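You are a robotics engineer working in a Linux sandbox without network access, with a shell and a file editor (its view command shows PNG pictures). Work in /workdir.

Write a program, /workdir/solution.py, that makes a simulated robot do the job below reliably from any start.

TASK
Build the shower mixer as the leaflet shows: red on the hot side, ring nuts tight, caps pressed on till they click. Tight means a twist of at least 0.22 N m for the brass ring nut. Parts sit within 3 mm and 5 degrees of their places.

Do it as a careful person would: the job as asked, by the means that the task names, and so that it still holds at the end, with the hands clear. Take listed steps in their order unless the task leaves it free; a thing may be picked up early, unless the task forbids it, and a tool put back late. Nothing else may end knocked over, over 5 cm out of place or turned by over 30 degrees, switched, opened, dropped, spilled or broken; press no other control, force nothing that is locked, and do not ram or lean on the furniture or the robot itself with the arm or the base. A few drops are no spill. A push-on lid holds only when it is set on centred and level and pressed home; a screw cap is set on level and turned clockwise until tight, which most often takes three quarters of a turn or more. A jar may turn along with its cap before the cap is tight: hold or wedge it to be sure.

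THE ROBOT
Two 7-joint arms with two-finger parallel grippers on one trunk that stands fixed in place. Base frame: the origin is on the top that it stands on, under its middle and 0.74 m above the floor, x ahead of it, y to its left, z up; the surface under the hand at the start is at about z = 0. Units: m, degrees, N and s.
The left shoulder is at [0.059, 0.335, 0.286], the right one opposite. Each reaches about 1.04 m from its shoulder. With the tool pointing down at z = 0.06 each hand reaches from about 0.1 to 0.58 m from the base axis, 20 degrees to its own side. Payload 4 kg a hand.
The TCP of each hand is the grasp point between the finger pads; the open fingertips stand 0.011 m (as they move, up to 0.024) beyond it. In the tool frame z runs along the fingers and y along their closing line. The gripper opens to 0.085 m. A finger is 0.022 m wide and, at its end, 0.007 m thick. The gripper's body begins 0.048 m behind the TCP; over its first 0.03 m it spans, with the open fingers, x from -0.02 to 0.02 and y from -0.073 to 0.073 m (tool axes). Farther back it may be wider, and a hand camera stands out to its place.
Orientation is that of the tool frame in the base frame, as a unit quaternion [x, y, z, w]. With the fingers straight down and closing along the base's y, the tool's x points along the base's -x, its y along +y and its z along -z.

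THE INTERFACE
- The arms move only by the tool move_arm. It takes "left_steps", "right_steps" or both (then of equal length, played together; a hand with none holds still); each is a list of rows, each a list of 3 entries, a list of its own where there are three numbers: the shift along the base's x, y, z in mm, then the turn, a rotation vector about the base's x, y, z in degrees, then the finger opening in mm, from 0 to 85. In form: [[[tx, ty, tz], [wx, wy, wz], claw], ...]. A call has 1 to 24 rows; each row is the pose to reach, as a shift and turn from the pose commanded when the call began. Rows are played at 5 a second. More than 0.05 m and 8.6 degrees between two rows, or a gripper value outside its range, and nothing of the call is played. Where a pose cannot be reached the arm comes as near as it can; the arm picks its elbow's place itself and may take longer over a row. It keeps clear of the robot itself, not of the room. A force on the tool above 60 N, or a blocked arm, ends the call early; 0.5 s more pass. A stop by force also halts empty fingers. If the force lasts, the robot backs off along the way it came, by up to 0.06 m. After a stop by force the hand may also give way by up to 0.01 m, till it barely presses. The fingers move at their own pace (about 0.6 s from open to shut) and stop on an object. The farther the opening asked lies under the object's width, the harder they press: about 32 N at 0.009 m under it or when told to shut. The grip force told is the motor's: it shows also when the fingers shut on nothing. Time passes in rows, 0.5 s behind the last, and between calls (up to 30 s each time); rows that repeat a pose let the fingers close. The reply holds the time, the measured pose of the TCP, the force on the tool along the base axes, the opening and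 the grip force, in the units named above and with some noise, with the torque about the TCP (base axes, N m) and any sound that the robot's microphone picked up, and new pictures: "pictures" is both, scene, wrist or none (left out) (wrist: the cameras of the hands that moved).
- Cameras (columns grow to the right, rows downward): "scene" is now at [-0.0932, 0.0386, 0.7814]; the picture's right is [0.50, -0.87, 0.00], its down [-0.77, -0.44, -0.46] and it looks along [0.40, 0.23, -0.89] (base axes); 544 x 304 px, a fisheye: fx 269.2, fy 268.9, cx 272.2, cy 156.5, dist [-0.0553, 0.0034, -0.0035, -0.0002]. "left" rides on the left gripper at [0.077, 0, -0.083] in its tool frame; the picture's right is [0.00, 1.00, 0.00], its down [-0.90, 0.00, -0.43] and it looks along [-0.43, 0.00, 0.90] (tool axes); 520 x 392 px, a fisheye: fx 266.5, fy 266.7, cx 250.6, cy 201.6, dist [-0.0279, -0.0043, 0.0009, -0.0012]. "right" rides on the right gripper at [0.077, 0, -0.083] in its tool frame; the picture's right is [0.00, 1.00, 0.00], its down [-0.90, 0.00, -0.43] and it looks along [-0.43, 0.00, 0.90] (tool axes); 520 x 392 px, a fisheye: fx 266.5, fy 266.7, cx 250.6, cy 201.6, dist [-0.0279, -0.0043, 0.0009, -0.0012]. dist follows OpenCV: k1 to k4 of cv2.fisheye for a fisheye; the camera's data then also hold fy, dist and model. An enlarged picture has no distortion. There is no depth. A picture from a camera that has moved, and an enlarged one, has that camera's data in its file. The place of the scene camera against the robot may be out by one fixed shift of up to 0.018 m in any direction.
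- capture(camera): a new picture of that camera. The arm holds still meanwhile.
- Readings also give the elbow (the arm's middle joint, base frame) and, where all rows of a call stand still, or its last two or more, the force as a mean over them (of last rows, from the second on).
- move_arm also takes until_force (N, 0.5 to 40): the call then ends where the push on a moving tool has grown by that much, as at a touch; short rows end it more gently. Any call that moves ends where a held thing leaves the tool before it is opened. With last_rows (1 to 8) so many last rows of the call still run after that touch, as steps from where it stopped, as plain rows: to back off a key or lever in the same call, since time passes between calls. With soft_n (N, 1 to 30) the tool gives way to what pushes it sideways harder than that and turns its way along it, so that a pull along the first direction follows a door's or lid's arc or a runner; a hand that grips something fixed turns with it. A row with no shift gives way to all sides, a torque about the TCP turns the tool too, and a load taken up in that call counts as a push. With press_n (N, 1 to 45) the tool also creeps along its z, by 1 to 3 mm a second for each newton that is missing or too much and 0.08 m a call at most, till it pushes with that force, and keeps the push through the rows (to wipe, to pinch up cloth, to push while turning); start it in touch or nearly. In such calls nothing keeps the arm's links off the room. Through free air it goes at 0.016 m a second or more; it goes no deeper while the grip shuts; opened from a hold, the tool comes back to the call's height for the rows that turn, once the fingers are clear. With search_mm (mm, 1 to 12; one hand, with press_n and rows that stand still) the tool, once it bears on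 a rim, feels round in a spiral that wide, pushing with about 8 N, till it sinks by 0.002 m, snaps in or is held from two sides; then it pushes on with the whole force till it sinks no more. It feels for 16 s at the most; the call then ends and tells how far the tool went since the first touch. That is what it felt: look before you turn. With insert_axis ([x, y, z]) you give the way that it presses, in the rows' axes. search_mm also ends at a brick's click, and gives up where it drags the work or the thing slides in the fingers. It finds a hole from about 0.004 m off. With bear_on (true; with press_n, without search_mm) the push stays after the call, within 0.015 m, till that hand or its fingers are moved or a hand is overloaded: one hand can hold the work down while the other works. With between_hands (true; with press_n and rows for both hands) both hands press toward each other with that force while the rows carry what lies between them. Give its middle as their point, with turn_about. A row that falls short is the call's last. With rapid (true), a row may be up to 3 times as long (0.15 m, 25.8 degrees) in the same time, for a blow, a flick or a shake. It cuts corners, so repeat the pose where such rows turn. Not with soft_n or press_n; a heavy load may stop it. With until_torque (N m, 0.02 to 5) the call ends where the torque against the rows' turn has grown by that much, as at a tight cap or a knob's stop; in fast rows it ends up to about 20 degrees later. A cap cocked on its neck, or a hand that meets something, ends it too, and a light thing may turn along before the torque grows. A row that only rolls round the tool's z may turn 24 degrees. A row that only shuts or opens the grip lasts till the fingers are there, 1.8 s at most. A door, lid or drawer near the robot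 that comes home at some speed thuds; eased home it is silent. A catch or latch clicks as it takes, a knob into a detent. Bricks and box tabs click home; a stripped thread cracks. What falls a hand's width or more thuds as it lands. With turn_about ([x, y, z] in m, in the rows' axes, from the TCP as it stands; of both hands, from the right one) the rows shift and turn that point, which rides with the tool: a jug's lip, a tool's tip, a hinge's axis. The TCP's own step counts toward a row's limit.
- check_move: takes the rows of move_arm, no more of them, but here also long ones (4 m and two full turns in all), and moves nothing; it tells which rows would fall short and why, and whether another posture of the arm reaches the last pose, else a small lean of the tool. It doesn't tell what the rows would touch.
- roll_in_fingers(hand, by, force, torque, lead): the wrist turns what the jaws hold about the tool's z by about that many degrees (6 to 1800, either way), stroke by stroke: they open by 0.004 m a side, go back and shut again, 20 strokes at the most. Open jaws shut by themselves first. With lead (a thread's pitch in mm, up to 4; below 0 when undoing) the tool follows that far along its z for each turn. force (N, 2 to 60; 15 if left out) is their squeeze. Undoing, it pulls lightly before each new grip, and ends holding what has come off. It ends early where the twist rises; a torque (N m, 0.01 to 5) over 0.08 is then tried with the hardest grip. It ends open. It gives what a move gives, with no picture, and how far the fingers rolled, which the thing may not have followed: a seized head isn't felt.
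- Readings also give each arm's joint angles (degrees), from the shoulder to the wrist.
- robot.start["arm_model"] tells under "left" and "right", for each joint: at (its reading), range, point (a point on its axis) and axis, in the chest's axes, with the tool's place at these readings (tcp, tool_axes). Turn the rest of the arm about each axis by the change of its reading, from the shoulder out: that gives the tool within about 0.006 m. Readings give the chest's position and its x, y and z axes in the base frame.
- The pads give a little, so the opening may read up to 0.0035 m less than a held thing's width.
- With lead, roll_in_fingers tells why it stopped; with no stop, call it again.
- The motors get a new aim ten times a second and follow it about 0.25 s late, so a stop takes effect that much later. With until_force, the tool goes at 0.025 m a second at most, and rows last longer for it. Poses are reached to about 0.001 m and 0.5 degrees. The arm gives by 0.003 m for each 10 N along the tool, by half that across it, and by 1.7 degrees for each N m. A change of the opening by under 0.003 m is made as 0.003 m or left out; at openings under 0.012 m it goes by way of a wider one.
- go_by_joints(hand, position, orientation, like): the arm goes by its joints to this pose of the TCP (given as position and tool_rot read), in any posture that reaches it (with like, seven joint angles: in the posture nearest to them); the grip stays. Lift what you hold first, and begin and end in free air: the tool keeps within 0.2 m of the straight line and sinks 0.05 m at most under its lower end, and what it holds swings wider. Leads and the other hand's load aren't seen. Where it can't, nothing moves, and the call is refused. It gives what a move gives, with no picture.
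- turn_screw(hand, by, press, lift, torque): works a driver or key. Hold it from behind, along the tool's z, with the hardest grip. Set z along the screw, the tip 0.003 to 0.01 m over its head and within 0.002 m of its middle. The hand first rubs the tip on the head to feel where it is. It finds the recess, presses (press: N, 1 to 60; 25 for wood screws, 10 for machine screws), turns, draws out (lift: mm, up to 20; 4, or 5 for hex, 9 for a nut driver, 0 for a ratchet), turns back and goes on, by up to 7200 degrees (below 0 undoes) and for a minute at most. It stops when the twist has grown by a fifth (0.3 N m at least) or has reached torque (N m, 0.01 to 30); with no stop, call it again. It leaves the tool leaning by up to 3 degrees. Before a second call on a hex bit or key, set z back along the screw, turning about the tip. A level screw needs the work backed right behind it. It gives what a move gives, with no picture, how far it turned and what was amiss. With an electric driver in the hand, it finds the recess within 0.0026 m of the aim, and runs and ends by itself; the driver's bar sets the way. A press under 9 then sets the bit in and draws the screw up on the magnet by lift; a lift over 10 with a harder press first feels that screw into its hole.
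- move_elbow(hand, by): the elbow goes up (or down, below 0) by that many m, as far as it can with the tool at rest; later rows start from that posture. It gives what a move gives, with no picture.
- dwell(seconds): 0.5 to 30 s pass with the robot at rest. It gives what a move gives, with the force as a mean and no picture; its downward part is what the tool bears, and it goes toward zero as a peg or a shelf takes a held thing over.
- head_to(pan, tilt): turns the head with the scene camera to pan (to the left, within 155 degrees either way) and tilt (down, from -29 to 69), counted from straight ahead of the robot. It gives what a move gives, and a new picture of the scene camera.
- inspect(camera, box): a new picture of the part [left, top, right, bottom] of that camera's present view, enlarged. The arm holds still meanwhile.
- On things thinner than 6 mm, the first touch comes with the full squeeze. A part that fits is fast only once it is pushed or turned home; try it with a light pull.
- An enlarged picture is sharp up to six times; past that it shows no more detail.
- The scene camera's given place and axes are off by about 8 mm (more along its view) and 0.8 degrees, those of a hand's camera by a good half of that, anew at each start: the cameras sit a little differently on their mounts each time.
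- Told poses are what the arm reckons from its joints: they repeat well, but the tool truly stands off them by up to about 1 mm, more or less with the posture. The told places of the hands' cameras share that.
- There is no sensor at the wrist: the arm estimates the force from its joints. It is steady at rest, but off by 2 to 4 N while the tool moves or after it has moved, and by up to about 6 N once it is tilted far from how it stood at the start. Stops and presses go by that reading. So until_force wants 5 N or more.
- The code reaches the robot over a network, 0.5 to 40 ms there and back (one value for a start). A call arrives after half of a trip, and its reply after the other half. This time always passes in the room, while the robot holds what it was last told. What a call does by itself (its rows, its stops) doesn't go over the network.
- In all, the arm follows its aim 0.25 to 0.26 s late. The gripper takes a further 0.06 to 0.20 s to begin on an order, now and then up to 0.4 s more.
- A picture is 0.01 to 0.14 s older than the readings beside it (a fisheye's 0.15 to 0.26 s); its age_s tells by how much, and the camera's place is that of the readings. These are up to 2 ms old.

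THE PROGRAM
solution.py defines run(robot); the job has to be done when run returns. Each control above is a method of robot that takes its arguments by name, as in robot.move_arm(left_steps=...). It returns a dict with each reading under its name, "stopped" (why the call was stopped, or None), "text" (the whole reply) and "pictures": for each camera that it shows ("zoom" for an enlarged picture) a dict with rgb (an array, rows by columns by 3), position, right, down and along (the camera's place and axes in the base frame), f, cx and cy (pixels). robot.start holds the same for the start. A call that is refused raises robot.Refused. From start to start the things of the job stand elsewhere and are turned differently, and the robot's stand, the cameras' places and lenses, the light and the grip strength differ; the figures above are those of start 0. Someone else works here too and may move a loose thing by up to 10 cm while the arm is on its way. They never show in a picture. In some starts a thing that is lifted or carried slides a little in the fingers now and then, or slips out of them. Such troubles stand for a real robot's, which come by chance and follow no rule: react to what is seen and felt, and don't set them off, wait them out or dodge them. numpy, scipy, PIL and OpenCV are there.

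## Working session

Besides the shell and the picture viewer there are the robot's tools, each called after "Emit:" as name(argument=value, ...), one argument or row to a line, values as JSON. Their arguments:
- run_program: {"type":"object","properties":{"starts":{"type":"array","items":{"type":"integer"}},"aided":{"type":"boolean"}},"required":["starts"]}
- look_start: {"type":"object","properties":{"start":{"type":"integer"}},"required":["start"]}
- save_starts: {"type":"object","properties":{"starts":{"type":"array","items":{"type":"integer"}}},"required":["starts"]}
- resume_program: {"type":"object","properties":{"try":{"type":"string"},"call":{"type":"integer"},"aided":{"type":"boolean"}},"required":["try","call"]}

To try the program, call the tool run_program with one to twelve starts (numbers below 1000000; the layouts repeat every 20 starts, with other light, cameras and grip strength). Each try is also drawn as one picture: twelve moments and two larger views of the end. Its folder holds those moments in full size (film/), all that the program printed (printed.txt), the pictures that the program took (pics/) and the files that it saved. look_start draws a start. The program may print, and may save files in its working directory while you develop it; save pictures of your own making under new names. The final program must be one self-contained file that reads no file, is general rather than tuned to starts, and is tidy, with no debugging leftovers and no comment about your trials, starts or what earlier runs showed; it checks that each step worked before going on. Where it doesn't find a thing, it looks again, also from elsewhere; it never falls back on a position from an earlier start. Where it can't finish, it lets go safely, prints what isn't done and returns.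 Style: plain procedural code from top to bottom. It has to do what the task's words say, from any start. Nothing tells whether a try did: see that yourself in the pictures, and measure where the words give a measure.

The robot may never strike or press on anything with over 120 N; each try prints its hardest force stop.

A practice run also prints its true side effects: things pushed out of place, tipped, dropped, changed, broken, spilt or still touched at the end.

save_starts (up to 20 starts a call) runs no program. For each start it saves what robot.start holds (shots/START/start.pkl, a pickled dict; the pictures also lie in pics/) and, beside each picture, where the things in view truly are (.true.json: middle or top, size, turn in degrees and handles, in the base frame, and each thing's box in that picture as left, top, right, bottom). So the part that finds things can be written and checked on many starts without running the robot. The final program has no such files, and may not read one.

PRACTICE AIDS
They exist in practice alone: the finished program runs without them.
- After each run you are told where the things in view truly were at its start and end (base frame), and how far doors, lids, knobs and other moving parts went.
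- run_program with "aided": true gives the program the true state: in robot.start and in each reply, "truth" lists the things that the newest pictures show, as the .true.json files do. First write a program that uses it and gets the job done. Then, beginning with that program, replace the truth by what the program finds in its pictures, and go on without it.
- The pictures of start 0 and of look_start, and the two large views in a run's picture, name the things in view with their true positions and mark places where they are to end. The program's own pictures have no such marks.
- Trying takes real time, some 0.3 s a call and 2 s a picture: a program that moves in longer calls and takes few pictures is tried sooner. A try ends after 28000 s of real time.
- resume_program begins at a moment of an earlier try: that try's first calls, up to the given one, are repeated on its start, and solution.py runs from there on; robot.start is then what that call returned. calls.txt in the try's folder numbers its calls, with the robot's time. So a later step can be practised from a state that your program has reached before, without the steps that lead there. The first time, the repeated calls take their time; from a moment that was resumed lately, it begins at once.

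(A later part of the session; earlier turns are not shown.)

```bash
cd /workdir; cat dev/p_bench.py
```

```text
# ---------------------------------------------------------------- finding things

def working_hand():
    return min(SHOULDER, key=lambda hand: hand in state["parked"])


def look_down(point, radius, heading=0.0):
    """A picture from high above the point, by the working hand if it can get there."""
    axes = attitude(heading, -8)
    position = np.r_[point[:2] + 0.1 * axes[:2, 0], 0.42] - axes @ CAMERA_AT
    hand = min(SHOULDER, key=lambda hand: (posture_for(hand, (position, axes)) is None, hand != working_hand()))
    travel(hand, position, axes)
    return take_view(hand, np.r_[point[:2], 0.02], radius)


def find_body():
    """Finds the three sockets, and the hot side by the red cap on the pipe's end."""
    for middle in ([0.29, 0.16], [0.29, -0.05], [0.29, 0.37], [0.37, 0.16]):
        middle = np.r_[middle, SOCKET_TOP]
        view = look_down(middle, 0.22)
        (position, axes), score = best_of(refine(view, "body", guess, (0.003, 0.003, 0.008, 0, 0, 2))
                                          for guess in row_guesses(view, "body", SOCKET_TOP, middle, 0.22))
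        for turn in (0, 180):
            turned_axes = turned(yaw_of(axes) + turn)
            ends = [colour_at(view, [position + turned_axes @ [side * x, 0, -0.022] for x in (0.113, 0.115, 0.117)])
                    for side in (HOT, COLD)]
            note("body", position, yaw_of(turned_axes), score, ends)  #D
            if score > 0.5 and ends == ["red", "blue"]:
                state["body"] = (np.r_[position[:2], SOCKET_TOP], turned_axes)
                return
    raise CannotFinish("the mixer's body is not to be found")


def fit_mount(hand, sights):
    """Finds the camera's seat on the hand and the body's pose that best explain the sightings. Gives the misfit."""
    def errors(x):
        found = [x[:3] / 0.008, x[3:6] / 0.009]
        for picture, middle, along in sights:
            camera = camera_of(picture, x[:6])
            found.append((camera["origin"] + camera["axes"] @ middle - np.r_[x[6:8], SOCKET_TOP]) / [4e-4, 4e-4, 8e-4])
            found.append((camera["axes"] @ along - [np.cos(x[8]), np.sin(x[8]), 0]) / 0.003)
        return np.concatenate(found)

    position, axes = state["body"]
    guess = np.r_[np.zeros(6), position[:2], np.radians(yaw_of(axes))]
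    fit = least_squares(errors, guess, x_scale=0.001, loss="soft_l1")
    note("mount", hand, fit.x[:3] * 1000, np.degrees(fit.x[3:6]), fit.x[6:8] * 1000, np.degrees(fit.x[8]), np.abs(fit.fun).max())  #D
    state["mount"][hand] = fit.x[:6]
    state["body"] = (np.r_[fit.x[6:8], SOCKET_TOP], turned(np.degrees(fit.x[8])))
    return np.sqrt(np.mean(fit.fun ** 2))


def calibrate(hand):
    """Looks at the body from five sides. Tells whether the views agree.

    They show just where the body is, how the camera sits on the hand and, by the grey foot plate, its colour cast.
    """
    middle = state["body"][0]
    bearing = np.degrees(np.arctan2(*(middle - SHOULDER[hand])[1::-1]))
    views = []
    for heading, lean, distance in ((125, 12, 0.19), (65, 0, 0.27), (5, -8, 0.19), (-60, 0, 0.27), (-125, 12, 0.19)):
        axes = attitude(bearing + heading, lean)
        ray = attitude(bearing + heading, lean - 13.5)[:, 2]
        if travel(hand, middle - distance * ray - axes @ CAMERA_AT, axes):
            views.append((take_view(hand, middle, 0.11), ray))
    for span, depths in ((0.02, (-0.008, 0, 0.008)), (0.003, (0,))):
        sights = []
        for view, ray in views:
            view.update(camera_of(view["picture"], state["mount"][hand]))
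            guesses = [(state["body"][0] + depth * ray, state["body"][1]) for depth in depths]
            (position, axes), score = best_of(locate(view, "body", guess, span, (0.005, 0.005, 0.008, 1, 1, 2))
                                              for guess in guesses)
            note("cal", hand, (position - middle) * 1000, yaw_of(axes), score)  #D
            if score > 0.5:
                sights.append((view["picture"], (position - view["origin"]) @ view["axes"], axes[:, 0] @ view["axes"]))
                grey = tint_at(view, [position + axes @ [x, y, -0.048]
                                      for x in (-0.04, -0.03, 0.03, 0.04) for y in (-0.04, 0.04)])
                state["grey"][hand] = grey / grey.mean()
        misfit = fit_mount(hand, sights)
    return len(sights) >= 3 and misfit < 2


def socket_at(socket, height):
    position, axes = state["body"]
    return np.r_[(position + socket * SPACING * axes[:, 0])[:2], height]


def tray_at(position):
    for shape, (middle, axes) in state["trays"].items():
        if (np.abs((position - middle) @ axes)[:2] < np.array(RECTANGLES[shape][:2]) / 2).all():
            return shape
    return None


def ground_at(position):
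    """The height at which a part stands here: on the mixer's foot plate, in a tray or on the bench."""
    along, across, _ = np.abs((position - state["body"][0]) @ state["body"][1])
    length, width, height = RECTANGLES["foot plate"]
    if along < length / 2 and across < width / 2:
        return height
    return TRAY_FLOOR if tray_at(position) else 0.0


def may_be(shape, colour, position):
    """Rules out finds of the wrong colour, and the small tray's holders, which look like sleeves."""
    a_holder = shape in ("sleeve", "diverter cap") and tray_at(position) == "small tray"
    return colour in COLOURS.get(shape, ("plain",)) and not a_holder


def scan(view, middle, span):
    """Renews the list of loose parts round middle from one picture."""
    found = []
    for score, shape, colour, (position, axes) in sorted(spot_parts(view, middle, span), key=lambda part: -part[0]):
        along, across, _ = (position - state["body"][0]) @ state["body"][1]
        if score < 0.75 or not may_be(shape, colour, position) or (abs(along) < 0.125 and abs(across) < 0.03):
            continue
        if shape != "plate":
            ray = position + height_of(shape) / 2 * UP - view["origin"]
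            position = position + ray * (ground_at(position) - position[2]) / ray[2]
        part = {"shape": shape, "colour": colour, "pose": (position, axes), "score": score}
        if not any(overlap(part, other) for other in found):
            found.append(part)
    for old in state["loose"]:
        spot = old["pose"][0][None] + 0.015 * UP
        pixel = project(view, spot)[0]
        in_view = (np.abs(spot[0] - middle)[:2] < span - 0.04).all() and (pixel > 50).all() and \
            (pixel < np.array(view["rgb"].shape[1::-1]) - 50).all() and not hidden(view, spot, state["built"])[0]
        if not in_view and not any(overlap(old, part) for part in found):
            found.append(old)
    state["loose"] = found
    note("scan", *[f"{p['colour'][:2]}.{p['shape'][:6]}{(p['pose'][0] * 1000).round().astype(int).tolist()}{p['score']:.2f}" for p in found])  #D


def overlap(first, second):
    """Whether two finds claim the same room."""
    first, second = sorted((first, second), key=lambda part: part["shape"] != "plate")
    offset = (second["pose"][0] - first["pose"][0]) @ first["pose"][1]
    if first["shape"] == "plate":
        return abs(offset[0]) < 0.112 and abs(offset[1]) < 0.028
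    return np.hypot(*offset[:2]) < 0.02


def survey(heading):
    """Looks over both sides of the body for the trays and the parts. Gives the pictures and their middles."""
    views = []
    for side in (0.27, 0.0, -0.29):
        middle = state["body"][0] + [-0.02, side, 0]
        view = look_down(middle, 0.21, heading)
        views.append((view, np.r_[middle[:2], 0.02]))
        if side:
            fits = {shape: spot_tray(view, shape, middle, 90) for shape in ("small tray", "large tray")}
            shape = max(fits, key=lambda name: fits[name][1])
            note("tray", shape, fits[shape][0][0], yaw_of(fits[shape][0][1]), [f[1] for f in fits.values()])  #D
            if fits[shape][1] > 0.4:
                state["trays"][shape] = fits[shape][0]
        scan(view, middle, 0.2)
    return views


def changed_places():
    """The places where the bench looks other than it did at first, the most changed first."""
    steps, changes = np.arange(-0.22, 0.22, 0.001), []
    for first, middle in state["overviews"]:
        travel(first["hand"], *first["tool"])
        set_opening(first["hand"], min(first["opening"], 0.085))
        ground = np.stack(np.meshgrid(middle[0] + steps, middle[1] + steps, 0.01), -1)[:, :, 0]
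        change = new_edges(first, take_view(first["hand"], middle, 0.21), ground)
        changes += [(change[top], ground[top]) for top in peaks(change, 12, 20)
                    if change[top] > 0.06 and ground[top][0] < leaflet_at(0.06)]
    places = []
    for _, place in sorted(changes, key=lambda change: -change[0]):
        if all(np.linalg.norm(place - other) > 0.015 for other in places):
            places.append(place)
    note("changed", [(place * 1000).round()[:2] for place in places])  #D
    return places


def could_lie(view, shape, colour, pose):
    """Tells whether a fit has the colour of the part sought and is no piece of the mixer or the trays."""
    taken = [middle_of(*thing) for thing in state["built"]] + [socket_at(k, 0.036) for k in np.arange(-1.6, 1.61, 0.1)]
    middle = middle_of(shape, pose)
    free = -0.005 < middle[2] < 0.13 and np.linalg.norm(taken - middle, axis=1).min() > 0.012
    on_its_stem = "cartridge" in shape and tilt_of(pose[1]) > 125
    return free and not on_its_stem and colour_of(view, shape, pose) == colour and may_be(shape, colour, middle)


def find_fallen(shape, colour, places):
    """Looks closely at one place after another for a part that may lie any way up. Gives the part, or None."""
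    best = (None, 0.4)
    for place in places:
        view = look_down(place, 2 * radius_of(shape) + 0.02)
        guesses = [pose for pose, score in spot_fallen(view, shape, place)
                   if score > 0.25 and could_lie(view, shape, colour, pose)]
        if guesses:
            view = take_view(view["hand"], middle_of(shape, guesses[0]), radius_of(shape) + 0.015)
            guesses = guesses[:4] + [upended(shape, guesses[0])] * (shape in ONE_WAY_UP)
            fits = [fit_fallen(view, shape, search(view, shape, guess, LEVEL[:2], 0.002)[0], 20) for guess in guesses]
            best = best_of([best] + [fit for fit in fits if could_lie(view, shape, colour, fit[0])])
            mark(view, shape, *best_of(fits))  #D
            note("fallen", *[(middle_of(shape, p) * 1000, tilt_of(p[1]), s) for p, s in fits])  #D
        if best[1] > 0.55:
            break
    pose = best[0]
    if pose and tilt_of(pose[1]) > 90 and shape not in ONE_WAY_UP and "cartridge" not in shape:
        pose = upended(shape, pose)
    return pose and {"shape": shape, "colour": colour, "pose": pose}


# ---------------------------------------------------------------- choosing a grip

def obstacles(near, without, room=0.06):
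    """The things round a place as sets of points. All behind the kit counts as taken by the leaflet."""
    things = [(part["shape"], part["pose"]) for part in state["loose"] if part is not without]
    things += [("body", state["body"]), *state["trays"].items(), *state["built"]]
    clouds = [position + surface(shape) @ axes.T for shape, (position, axes) in things]
    y, z = np.meshgrid(near[1] + np.arange(-room - 0.08, room + 0.08, 0.01), np.arange(0, 0.27, 0.01))
    clouds += [np.c_[leaflet_at(z.ravel()) + deeper, y.ravel(), z.ravel()] for deeper in (0, 0.014, 0.028)]
    clouds = [cloud[np.linalg.norm((cloud - near)[:, :2], axis=1) < room + np.clip(cloud[:, 2] - near[2], 0, 0.11)]
              for cloud in clouds]
    return [cloud for cloud in clouds if len(cloud)]


def crowding(position, axes, boxes, clouds):
    """Grows as boxes that ride with the tool come near the things; above 100 they would touch one."""
    if not clouds:
        return 0.0
    local, boxes = ((np.concatenate(clouds) - position) @ axes).astype(np.float32), boxes.astype(np.float32)
    outside = np.maximum(np.maximum(boxes[:, :1] - local, local - boxes[:, 1:]), 0)
    gaps = np.sqrt((outside ** 2).sum(2).min(0))
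    gaps = np.minimum.reduceat(gaps, np.cumsum([0] + [len(cloud) for cloud in clouds[:-1]]))
    return float(np.sum(40 * np.exp(-gaps / 0.004) + 100 * (gaps < 0.001)))


def pose_cost(hand, position, axes, boxes, clouds):
    """How awkward it is to come down to this pose from above; endless if the arm cannot."""
    joints = posture_for(hand, (np.r_[position[:2], CRUISE], axes), (position - 0.004 * UP, axes))
    if joints is None:
        return np.inf
    return crowding(position, axes, boxes, clouds) + (joints[6] / 100) ** 2 + abs(joints[2]) / 10


def holds_of(shape):
    """Where the jaws can take a fallen part, as (width, height over its foot), the best first."""
    if "cartridge" in shape:
        return [(0.016, 0.04), (0.016, 0.034), (0.024, 0.014), (0.008, 0.063)]
    return [(HANDLING[shape][0], height_of(shape) / 2)]


def grip_pose(shape, pose, turn, lean, hold=0):
    """The tool's pose for holding a part, turned and leaning so in the part's axes, and how poor a hold that is."""
    width, waist = holds_of(shape)[hold]
    axes, slope = pose[1] @ attitude(turn, lean), np.sin(np.radians(lean))
    if tilt_of(pose[1]) < 0.01 and lean in LEANS:
        lowest = max(HANDLING[shape][1], ground_at(pose[0]) + 0.002 - pose[0][2])
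        contact = pose[0] + (lowest + (0.011 - 0.012 * slope) * slope) * UP
        return contact - axes @ [-0.012 * slope, 0, tip_reach(width)], axes, 0.0
    beyond = 0.002 if shape == "plate" else 0.009
    position = pose[0] + waist * pose[1][:, 2] - (tip_reach(width) - beyond) * axes[:, 2]
    underside = position[2] + (hand_boxes(width + 0.01) * axes[2]).min(1).sum(1).min()
    lift = max(lowest_of(shape, pose) + 0.002 - underside, 0)
    roll = 0 if shape == "plate" else abs(axes[2, 1])
    possible = lift < 0.01 and roll < 0.45 and axes[2, 0] > -0.65
    return position + lift * UP, axes, 1000 * lift + 100 * roll ** 2 if possible else np.inf


def failures_at(place):
    """The hands and headings with which a grip has gone wrong at this place."""
    return [(hand, heading) for hand, spot, heading in state["failed"] if np.hypot(*(spot - place)[:2]) < 0.01]


def best_heading(hand, shape, pose, lean, clouds, hold=0):
    """The cost and the heading of the freest grip with this lean. Grips that failed at this place cost more."""
    failed = [heading for who, heading in failures_at(pose[0]) if who == hand]
    choices = [(np.inf, 0.0)]
    for turn in (0, 180) if shape == "plate" else np.arange(0, 360, 7.5):
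        position, axes, cost = grip_pose(shape, pose, turn, lean, hold)
        if np.isfinite(cost):
            heading = yaw_of(pose[1]) + turn
            cost += pose_cost(hand, position, axes, hand_boxes(holds_of(shape)[hold][0] + 0.01), clouds)
            cost += sum(15 + 40 * np.cos(np.radians(heading - other)) ** 8 for other in failed)
            choices.append((cost, heading))
    return min(choices)


def plan_grip(part, seat, leans=LEANS):
    """The cost, the hand, its lean, and its headings at the part and at the part's place."""
    shape = part["shape"]
    here, there = obstacles(part["pose"][0], part), obstacles(seat[0], part)
    plans = []
    for hand in SHOULDER:
        for lean in leans:
            if plans and min(plans)[0] < 0.4 * lean:
                break
            first, pick_heading = best_heading(hand, shape, part["pose"], lean, here)
            second, place_heading = best_heading(hand, shape, seat, lean, there)
            cost = first + second + 0.4 * lean + 4 * (hand in state["parked"])
            plans.append((cost, hand, lean, pick_heading, place_heading))
    note("plan", shape, part["pose"][0], sorted(plans)[:2])  #D
    return min(plans)


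def plan_turn(part):
    """The cost, the hand, its lean and heading on a fallen part, the lean at which to set it down, and the hold.

    That stands it up if one go will do; else it is laid on its side or, failing that, only brought into the open.
    """
    shape = part["shape"]
    releases = np.arange(-30, 81 if "cartridge" in shape else 61, 10)
    stands = 12 if "cartridge" in shape else 3 if shape == "plate" else 35
    clouds = obstacles(part["pose"][0], part, 0.2)
    plans = []
    for hold in range(len(holds_of(shape))):
        for lean in range(-180, 180, 10):
            tilts = np.abs((lean - releases + 180) % 360 - 180)
            costs = np.min([15 * (tilts / stands) ** 4, 60 + 3 * np.abs(tilts - 90), 170 + 3 * (180 - tilts)], axis=0)
            costs += 0.2 * np.abs(releases) + 2 * np.maximum(releases - 50, 0) + 4 * hold ** 2
            for hand in SHOULDER:
                if not plans or costs.min() < min(plans)[0]:
                    cost, heading = best_heading(hand, shape, part["pose"], lean, clouds, hold)
                    plans.append((cost + costs.min(), hand, lean, heading, releases[costs.argmin()], hold))
    note("turn", shape, part["pose"][0], tilt_of(part["pose"][1]), sorted(plans)[:3])  #D
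    return min(plans)


def plan_release(hand, shape, grip, lean):
    """Tool poses with this lean in which the held part bears on the bare bench before the body, the freest first."""
    points = grip[0] + surface(shape) @ grip[1].T
    boxes = np.concatenate([hand_boxes(reading(hand, "width") + 0.012), [[points.min(0), points.max(0)]]])
    plans = []
    for ahead in (-0.085, -0.11, -0.135):
        for aside in np.arange(-0.3, 0.181, 0.04):
            spot = state["body"][0] + [ahead, aside, 0]
            spot[2] = ground_at(spot)
            clouds = obstacles(spot, None, 0.2)
            for heading in range(0, 360, 15):
                axes = attitude(heading, lean)
                pose = (axes @ grip[0], axes @ grip[1])
                position = spot - np.r_[middle_of(shape, pose)[:2], lowest_of(shape, pose)]
                cost = pose_cost(hand, position, axes, boxes, clouds) + 30 * abs(spot[1]) + 10 * (spot[2] > 0)
                plans.append((cost, position, axes))
    plans.sort(key=lambda plan: plan[0])
    note("release", [(plan[0], plan[1], yaw_of(plan[2]) + 180) for plan in plans[:2]])  #D
    return [plan[1:] for plan in plans if plan[0] < 100]
```

```bash
cd /workdir; cat dev/p_task.py; cat dev/d_log.py; cat dev/ed.py
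```

```text
# ---------------------------------------------------------------- fetching a part

def mixer():
    """All that stands of the mixer, as things that hide others."""
    return [("body", state["body"]), *state["built"]]


def seat_of(shape, socket):
    return socket_at(socket, HANDLING[shape][3]), state["body"][1]


def sight_part(hand, part, span):
    """Takes a close look at a part and renews its pose. Tells whether it is there and lies as expected."""
    shape, before = part["shape"], part["pose"]
    view = take_view(hand, middle_of(shape, before), radius_of(shape) + span + 0.008)
    slack = (0.002, 0.002, 0.0007, 0, 0, 2 * (shape == "plate"))
    pose, score = locate(view, shape, before, span, slack, among=mixer())
    fallen = tilt_of(before[1]) > 0.01
    if fallen:
        pose, score = fit_fallen(view, shape, pose, 16)
    elif shape in ONE_WAY_UP and locate(view, shape, upended(shape, before), span, slack, among=mixer())[1] > score:
        note("upside down")  #D
        return False
    mark(view, shape, pose, score)  #D
    note("sight", shape, pose[0] * 1000, (pose[0] - before[0]) * 1000, tilt_of(pose[1]), score)  #D
    if score < (0.4 if fallen else 0.5) or (shape in COLOURS and colour_of(view, shape, pose) != part["colour"]):
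        return False
    part["pose"] = pose
    return np.linalg.norm(turn_between(before[1], pose[1])) < 15


def close_on(hand, position, axes, width, leeway):
    """Feels its way down and, if it comes within leeway of the pose, grips. Tells whether it holds this width."""
    line(hand, position, axes, step=0.005, until_force=7)
    if np.linalg.norm(reading(hand, "position") - position) < leeway:
        set_opening(hand, max(width - 0.012, 0), by_way_of=(width + 0.005, width + 0.001, width - 0.003))
        if abs(reading(hand, "width") - width + 0.001) < 0.003:
            return True
        set_opening(hand, width + 0.01)
    return False


def pick(hand, part, heading, lean, hold=0):
    """Grips a part, looking again on the way down. Gives the part's pose in the tool's axes, or None."""
    shape = part["shape"]
    width = holds_of(shape)[hold][0]
    turn = heading - yaw_of(part["pose"][1])
    fallen = tilt_of(part["pose"][1]) > 30
    above, leeway = (0.05, 0.005) if fallen else (height_of(shape) - HANDLING[shape][1] + 0.01, 0.002)

    def aim(height):
        position, axes, _ = grip_pose(shape, part["pose"], turn, lean, hold)
        return position + height * UP, axes

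    state["opening"][hand] = width + 0.01
    if travel(hand, *aim(CRUISE - aim(0)[0][2])) and sight_part(hand, part, 0.012):
        line(hand, *aim(above))
        if sight_part(hand, part, 0.004) and close_on(hand, *aim(0), width, leeway):
            position, axes = tool_pose(hand)
            return (part["pose"][0] - position) @ axes * [1, 0, 1], axes.T @ part["pose"][1]
    state["failed"].append((hand, part["pose"][0], heading))
    return None


def holding(hand):
    return reading(hand, "grasp_force") > 5 and reading(hand, "width") > state["opening"][hand] + 0.003


def held_pose(hand, grip):
    """The pose of the held part; its grip is its pose in the tool's axes."""
    position, axes = tool_pose(hand)
    return position + axes @ grip[0], axes @ grip[1]


def tool_for(grip, pose):
    """The tool's pose that gives the held part this pose."""
    axes = pose[1] @ grip[1].T
    return pose[0] - axes @ grip[0], axes


def sight_held(hand, view, shape, grip):
    """Measures how a part sits in the fingers; it may have slid or swivelled there."""
    position, axes = tool_pose(hand)
    foot, part_axes = held_pose(hand, grip)
    slack = (0.002, 0.001, 0.002, 1, 4, 1.0 * (shape == "plate"))
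    pose, score = locate(view, shape, (foot, part_axes), 0.004, slack, axes)
    if score < 0.62:
        contact = position + tip_reach(HANDLING[shape][0]) * axes[:, 2]
        tries = []
        for slide in (-0.004, 0, 0.004, 0.008, 0.012):
            for swivel in (-20, -10, 0, 10, 20):
                turn = Rotation.from_rotvec(swivel * axes[:, 1], degrees=True).as_matrix()
                guess = (contact + turn @ (foot - contact) + slide * axes[:, 2], turn @ part_axes)
                tries.append(search(view, shape, guess, axes.T[:2], 0.012))
        tries = [refine(view, shape, guess, slack, axes) for guess, _ in sorted(tries, key=lambda fit: -fit[1])[:4]]
        pose, score = best_of(tries + [(pose, score)])
    mark(view, shape, pose, score)  #D
    note("held", shape, ((pose[0] - position) @ axes - grip[0]) * 1000, turn_between(part_axes, pose[1]) @ axes, score)  #D
    return ((pose[0] - position) @ axes, axes.T @ pose[1]) if score > 0.4 else grip


def let_go(hand):
    set_opening(hand, min(reading(hand, "width") + 0.012, 0.085))
    rise(hand, 0.17)


def touch_down(hand):
    """Lowers what the hand holds until it bears on something."""
    if holding(hand):
        line(hand, np.r_[reading(hand, "position")[:2], 0.012], step=0.004, until_force=7)


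def put_back(hand, part, grip, heading, lean):
    """Stands the held part where it came from."""
    position, axes = tool_for(grip, (part["pose"][0], turned(yaw_of(attitude(heading, lean) @ grip[1]))))
    if travel(hand, np.r_[position[:2], CRUISE], axes):
        line(hand, position + 0.025 * UP, axes)
    touch_down(hand)
    let_go(hand)


def set_down(hand, shape, grip, lean):
    """Brings the held part to bear on the bare bench with the tool at this lean. Tells whether it got there."""
    rise(hand)
    for position, axes in plan_release(hand, shape, grip, lean):
        if holding(hand) and travel(hand, np.r_[position[:2], CRUISE], axes):
            line(hand, position + 0.03 * UP, axes)
            line(hand, position - 0.004 * UP, axes, step=0.004, until_force=7)
            if reading(hand, "position")[2] < position[2] + 0.008:
                return True
    return False


def forget(part):
    state["loose"] = [other for other in state["loose"] if other is not part]


def look_round(point):
    """Renews the list of loose parts round a point."""
    scan(look_down(point, 0.17), np.r_[point[:2], 0], 0.16)


def known_parts(shape, colour):
    return [part for part in state["loose"] if (part["shape"], part["colour"]) == (shape, colour)]


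def stand_up(shape, colour):
    """Looks for a part that has fallen over or lies badly, and turns it until it stands on the bare bench."""
    places = [middle_of(shape, part["pose"]) for part in known_parts(shape, colour)]
    part = find_fallen(shape, colour, places + changed_places())
    for _ in range(8):
        if part is None:
            return
        middle = middle_of(shape, part["pose"])
        state["loose"] = [other for other in state["loose"] if np.hypot(*(other["pose"][0] - middle)[:2]) > 0.012]
        cost, hand, lean, heading, release, hold = plan_turn(part)
        if cost > 400:
            return
        grip = pick(hand, part, heading, lean, hold)
        if not grip:
            continue
        lifted_from = tool_pose(hand)
        if set_down(hand, shape, grip, release):
            state["failed"] = []
        else:
            state["failed"].append((hand, part["pose"][0], heading))
            travel(hand, np.r_[lifted_from[0][:2], CRUISE], lifted_from[1])
            touch_down(hand)
        pose = held_pose(hand, grip)
        let_go(hand)
        if tilt_of(pose[1]) < 55:
            look_round(pose[0])
            return
        part = find_fallen(shape, colour, [middle_of(shape, pose)])


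def find_parts(shape, colour):
    """The loose parts of this kind that stand ready. If none is known, looks again, also for one that has fallen."""
    def ready():
        return [part for part in known_parts(shape, colour) if len(failures_at(part["pose"][0])) < 3]

    for heading in (0, 70, -70):
        if not ready():
            survey(heading)
        if not ready():
            stand_up(shape, colour)
    return ready()


# ---------------------------------------------------------------- putting a part on

def offer(hand, shape, socket, grip, heading, lean):
    """Sights the held part and its place together, then lowers it. Gives its grip once it rests there, or None."""
    rest = HANDLING[shape][2]
    base = "socket" if "cartridge" in shape else "short cartridge" if socket == MIDDLE else "long cartridge"
    base_pose = (socket_at(socket, SOCKET_TOP if base == "socket" else HANDLING[base][3]), LEVEL)
    top = base_pose[0][2] + height_of("long cartridge" if shape == "plate" else base)
    others = [thing for thing in mixer() if np.linalg.norm(thing[1][0] - base_pose[0]) > 0.003]
    upright = turned(heading + yaw_of(attitude(0, lean) @ grip[1]))
    aside = np.zeros(3) if base == "socket" else [-0.065, 0, 0] if shape == "plate" else turned(heading) @ [-0.03, 0, 0]
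    if shape == "plate":
        upright = turned(yaw_of(state["body"][1]) + 180 * round((yaw_of(upright) - yaw_of(state["body"][1])) / 180))
    position, axes = tool_for(grip, (np.r_[base_pose[0][:2], top + 0.025] + aside, upright))
    rise(hand)
    if not (holding(hand) and travel(hand, np.r_[position[:2], CRUISE], axes)):
        state["failed"] += [(hand, base_pose[0], heading)] * int(holding(hand))
        return None
    for _ in range(4):
        line(hand, *tool_for(grip, (np.r_[base_pose[0][:2], top + 0.016] + aside, upright)))
        if not holding(hand):
            return None
        view = take_view(hand, np.r_[base_pose[0][:2], top + 0.01] + np.divide(aside, 2), radius_of(shape) + 0.022)
        grip = sight_held(hand, view, shape, grip)
        if shape == "plate":
            view = take_view(hand, base_pose[0] + 0.05 * UP, 0.04)
        found, score = locate(view, base, base_pose, 0.004, (0.001, 0.001, 0.0002, 0, 0, 0),
                              among=others + [(shape, held_pose(hand, grip))])
        mark(view, base, found, score)  #D
        note("target", (found[0] - base_pose[0]) * 1000, score)  #D
        spot = (found if score > 0.45 else base_pose)[0][:2]
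        state["body"][0][:2] += 0.3 * (spot - socket_at(socket, 0)[:2])
        line(hand, *tool_for(grip, (np.r_[spot, top + 0.007], upright)))
        depth = rest + 0.002 if "cap" in shape else rest - 0.003
        line(hand, *tool_for(grip, (np.r_[spot, depth], upright)), step=0.004, until_force=7)
        note("foot", held_pose(hand, grip)[0] * 1000)  #D
        if holding(hand) and held_pose(hand, grip)[0][2] > rest + 0.0028:
            play(hand, [tool_pose(hand)] * 10, press_n=10, search_mm=3, insert_axis=[0, 0, -1])
            note("foot", held_pose(hand, grip)[0] * 1000)  #D
        if not holding(hand):
            return None
        if held_pose(hand, grip)[0][2] < rest + 0.0028:
            return grip
        rise(hand, reading(hand, "position")[2] + top + 0.016 - held_pose(hand, grip)[0][2])
    state["failed"].append((hand, base_pose[0], heading))
    return None


def push_cartridge(hand, shape, grip):
    """Pushes a held cartridge past its seal, as hard as it needs, until it stands on the socket's floor."""
    before = np.inf
    for force in (22, 24, 30, 34, 40, 45, 45):
        play(hand, [tool_pose(hand)] * 12, press_n=force, insert_axis=[0, 0, -1])
        to_go = held_pose(hand, grip)[0][2] - HANDLING[shape][3]
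        note("foot", held_pose(hand, grip)[0] * 1000)  #D
        if to_go < 0.0007 or before - 0.0003 < to_go < 0.004:
            return True
        before = to_go
    return False


def push_cap(hand, forces):
    """Presses down harder and harder until a click is heard."""
    clicks = state["clicks"]
    for force in forces:
        if state["clicks"] == clicks:
            play(hand, [tool_pose(hand)] * 8, press_n=force, insert_axis=[0, 0, -1])


def press_cap(part):
    """Presses a cap that rests on its stem with the tips of the shut fingers."""
    shape = part["shape"]
    _, hand, _, heading, _ = plan_grip(part, part["pose"], [0])
    axes = attitude(heading)
    state["opening"][hand] = 0.05
    if not (travel(hand, np.r_[part["pose"][0][:2], CRUISE], axes) and sight_part(hand, part, 0.004)):
        return
    set_opening(hand, 0.0)
    line(hand, part["pose"][0] + (height_of(shape) + tip_reach(0) + 0.004) * UP, axes)
    push_cap(hand, (15, 26, 34, 40, 45, 45))
    rise(hand)
    set_opening(hand, 0.05)


def tighten(hand):
    """Screws the held nut down until the twist has risen to the torque wanted."""
    for _ in range(4):
        reply = call("roll_in_fingers", hand=hand, by=1200, lead=NUT_PITCH, torque=NUT_TORQUE, force=20)
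        if "torque asked" in reply["text"]:
            return True
    return False


def make_fast(hand, shape, grip):
    """Tightens a held nut or pushes a held cartridge home; plate, sleeves and handles only rest."""
    if shape == "nut":
        return tighten(hand)
    return "cartridge" not in shape or push_cartridge(hand, shape, grip)


def on_mixer(hand, shape, socket):
    """The pose of such a part on this socket, if the hand's camera sees one there from any of three sides."""
    rest, home = HANDLING[shape][2:]
    guesses = [(socket_at(socket, height), state["body"][1]) for height in np.arange(home, rest + 0.001, 0.004)]
    for heading in (None, 30, -30):
        if heading is not None:
            travel(hand, socket_at(socket, CRUISE), attitude(heading))
        view = take_view(hand, socket_at(socket, home + height_of(shape) / 2), radius_of(shape) + 0.015)
        pose, score = best_of(locate(view, shape, guess, 0.004, (0.002, 0.002, 0.003, 1, 1, 1), among=mixer())
                              for guess in guesses)
        mark(view, shape, pose, score)  #D
        note("check", (pose[0] - socket_at(socket, home)) * 1000, turn_between(state["body"][1], pose[1]), score)  #D
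        if score > 0.5 and np.hypot(*(pose[0] - socket_at(socket, 0))[:2]) < 0.004:
            return pose
    return None


def fetch_and_fit(shape, colour, socket):
    """Brings a loose part to its socket and makes it fast. Tells whether it is fast, or None if it never set out."""
    seat = seat_of(shape, socket)
    plans = [(plan_grip(part, seat), part) for part in find_parts(shape, colour)]
    if not plans:
        raise CannotFinish(f"no {shape} is to be found")
    (cost, hand, lean, heading, place_heading), part = min(plans, key=lambda plan: plan[0][0])
    grip = pick(hand, part, heading, lean) if np.isfinite(cost) else None
    forget(part)
    state["clicks"] = 0
    resting = grip and offer(hand, shape, socket, grip, place_heading, lean)
    if grip and not resting and not holding(hand):
        let_go(hand)
        survey(0)
        travel(hand, np.r_[seat[0][:2], CRUISE], attitude(place_heading, lean))
        return False
    if not resting:
        if grip:
            put_back(hand, part, grip, heading, lean)
        look_round(part["pose"][0])
        return None
    if "cap" in shape:
        push_cap(hand, (14, 24))
        return state["clicks"] > 0
    return make_fast(hand, shape, resting) if shape != "nut" or lean == 0 else False


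def refit(part, socket):
    """Makes a part fast that rests on its socket."""
    shape = part["shape"]
    if "cap" in shape:
        press_cap(part)
        return state["clicks"] > 0
    _, hand, lean, heading, _ = plan_grip(part, seat_of(shape, socket), [0] if shape == "nut" else LEANS)
    grip = pick(hand, part, heading, lean)
    return grip is not None and make_fast(hand, shape, grip)


def install(shape, colour, socket):
    """Puts a part on, makes it fast and checks by sight that it is home."""
    rest, home = HANDLING[shape][2:]
    pose = None
    for _ in range(10):
        if pose is None:
            fast = fetch_and_fit(shape, colour, socket)
        else:
            fast = refit({"shape": shape, "colour": colour, "pose": (pose[0], state["body"][1])}, socket)
        if fast is not None:
            let_go(working_hand())
            pose = on_mixer(working_hand(), shape, socket)
            if pose is not None and (fast or rest == home) and pose[0][2] < home + 0.0028:
                state["built"].append((shape, seat_of(shape, socket)))
                return
    raise CannotFinish(f"the {shape} does not go home")


# ---------------------------------------------------------------- the job

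def begin(robot):
    state.update(robot=robot, start=robot.start, now=robot.start, parked=set(), aim={}, clicks=0,
                 body=(np.array([0.25, 0.16, SOCKET_TOP]), turned(90)), trays={}, loose=[], built=[], failed=[],
                 mount={hand: np.zeros(6) for hand in SHOULDER}, grey={hand: np.ones(3) for hand in SHOULDER},
                 opening={hand: 0.085 for hand in SHOULDER})


def build():
    """Takes the leaflet's steps in their order."""
    for _, shape, colour, socket in LEAFLET[len(state["built"]):]:
        checkpoint(f"s{len(state['built'])}")  #D
        install(shape, colour, socket)


def run(robot):
    begin(robot)
    try:
        find_body()
        for hand in ("right", "left"):
            if not (calibrate(hand) or calibrate(hand)):
                raise CannotFinish(f"the {hand} camera's views of the body do not agree")
        state["overviews"] = survey(0)
        build()
    except (CannotFinish, robot.Refused) as trouble:
        print(f"Stopping: {trouble}.")
    for hand in SHOULDER:
        if holding(hand):
            touch_down(hand)
            let_go(hand)
        park(hand)
    undone = [step[0] for step in LEAFLET[len(state["built"]):]]
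    print("Not done: " + ", ".join(undone) if undone else "The mixer is built.")


# ---- development only
import pickle, time, traceback
np.set_printoptions(precision=4, suppress=True, linewidth=200)
LOGF = open('log.txt', 'w'); VIEWS = []; NCALL = [0]
def fmt(a):
    if isinstance(a, (float, np.floating)): return f"{a:.4g}"
    if isinstance(a, np.ndarray): return '[' + ' '.join(f"{v:.4g}" if abs(v) > 5e-5 else '0' for v in a.ravel()) + ']'
    if isinstance(a, (list, tuple)): return '(' + ', '.join(fmt(v) for v in a) + ')'
    return str(a)
def note(*a):
    LOGF.write('# ' + ' '.join(fmt(v) for v in a) + '\n'); LOGF.flush()
_call = call
def call(control, **k):
    try:
        r = _call(control, **k)
    except Exception as e:
        note('REFUSED', control, e); raise
    NCALL[0] += 1
    h = k.get('hand') or k.get('camera') or ('left' if 'left_steps' in k else 'right')
    if control not in ('inspect', 'dwell') and h + '_position' in r:
        p, a = tool_pose(h); c = Rotation.from_matrix(a).as_euler('ZYX', degrees=True)
        o = {n: v for n, v in k.items() if 'steps' not in n and n not in ('hand', 'position', 'orientation', 'like')}
        extra = [l for l in r['text'].split('\n') if l.strip() and not l.startswith(('left_', 'right_', 'clock', 'chest', 'head pan', 'left joints allow', 'right joints allow'))]
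        extra = [l.replace('the force on the tool changed by as much as was asked', 'TOUCH').split('; the commanded pose')[0] for l in extra if not l.startswith('stops so far')]
        LOGF.write(f"{NCALL[0]} {control[:4]} {h[0]} t{r['clock']} p{(p*1000).round(1).tolist()} hd{c[0]:.1f} ln{-c[1]:.1f} rl{c[2]%360-180:.1f} F{r[h+'_force']} T{r[h+'_ft_torque']} w{r[h+'_width']*1000:.1f} g{r[h+'_grasp_force']} j{[round(v) for v in r[h+'_joint angles']]} e{r[h+'_elbow'][2]:.2f} {o or ''} {'>> ' + ' | '.join(extra) if extra else ''}\n".replace(', ', ' '))
        LOGF.flush()
    return r
_take_view = take_view
def take_view(hand, point, radius):
    v = _take_view(hand, point, radius)
    VIEWS.append(dict(n=NCALL[0], hand=hand, pic={k: x for k, x in v['picture'].items() if k != 'rgb'}, png=cv2.imencode('.png', v['rgb'])[1], tool=v['tool'], opening=v['opening'], point=np.array(point), radius=radius, mount=state['mount'][hand].copy(), grey=state['grey'][hand].copy(), fits=[], built=list(state['built'])))
    v['log'] = VIEWS[-1]
    LOGF.write(f"{NCALL[0]} view {len(VIEWS)-1}\n")
    return v
def mark(view, shape, pose, score):
    view['log']['fits'].append((shape, pose, score))
CK = {}
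def checkpoint(tag):
    CK[tag] = pickle.dumps(dict({k: v for k, v in state.items() if k not in ('robot', 'now', 'masks', 'start', 'overviews')}, ncall=NCALL[0], clock=state['now']['clock'],
        start={k: (v if k != 'pictures' else {h: dict(p, rgb=p['rgb'].shape) for h, p in v.items()}) for k, v in state['start'].items() if k not in ('truth', 'arm_model')}))
    note('CHECKPOINT', tag, NCALL[0])
def restore(robot, blob):
    s = pickle.loads(blob); NCALL[0] = s.pop('ncall')
    for p in s['start']['pictures'].values(): p['rgb'] = np.zeros(p['rgb'], np.uint8)
    state.update(s); state['aim'] = {}; state['robot'] = robot; state['now'] = robot.start
_run = run
def run(robot):
    t = time.process_time()
    try:
        (globals().get('experiment') or _run)(robot)
    except Exception:
        note(traceback.format_exc()); print(traceback.format_exc()[-600:])
    finally:
        import resource; note('cpu', time.process_time() - t, 'rss MB', resource.getrusage(resource.RUSAGE_SELF).ru_maxrss // 1000)
        pickle.dump(dict(views=VIEWS, ck=CK, overviews=[({k: x for k, x in v.items() if k not in ('edges', 'blurred', 'log')}, m) for v, m in state.get('overviews', [])]), open('log.pkl', 'wb'))
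def sub(f, a, b, n=1):
    s=open(f).read(); assert s.count(a)>=1, (f,a)
    if n==1: assert s.count(a)==1, (f,a,s.count(a))
    open(f,'w').write(s.replace(a,b))
def cut(f, a, b):
    s=open(f).read(); i=s.index(a); j=s.index(b,i); open(f,'w').write(s[:i]+s[j:]); return s[i:j]
V,B,T,M,H=('/workdir/dev/p_%s.py'%n for n in ('vision','bench','task','motion','head'))
```

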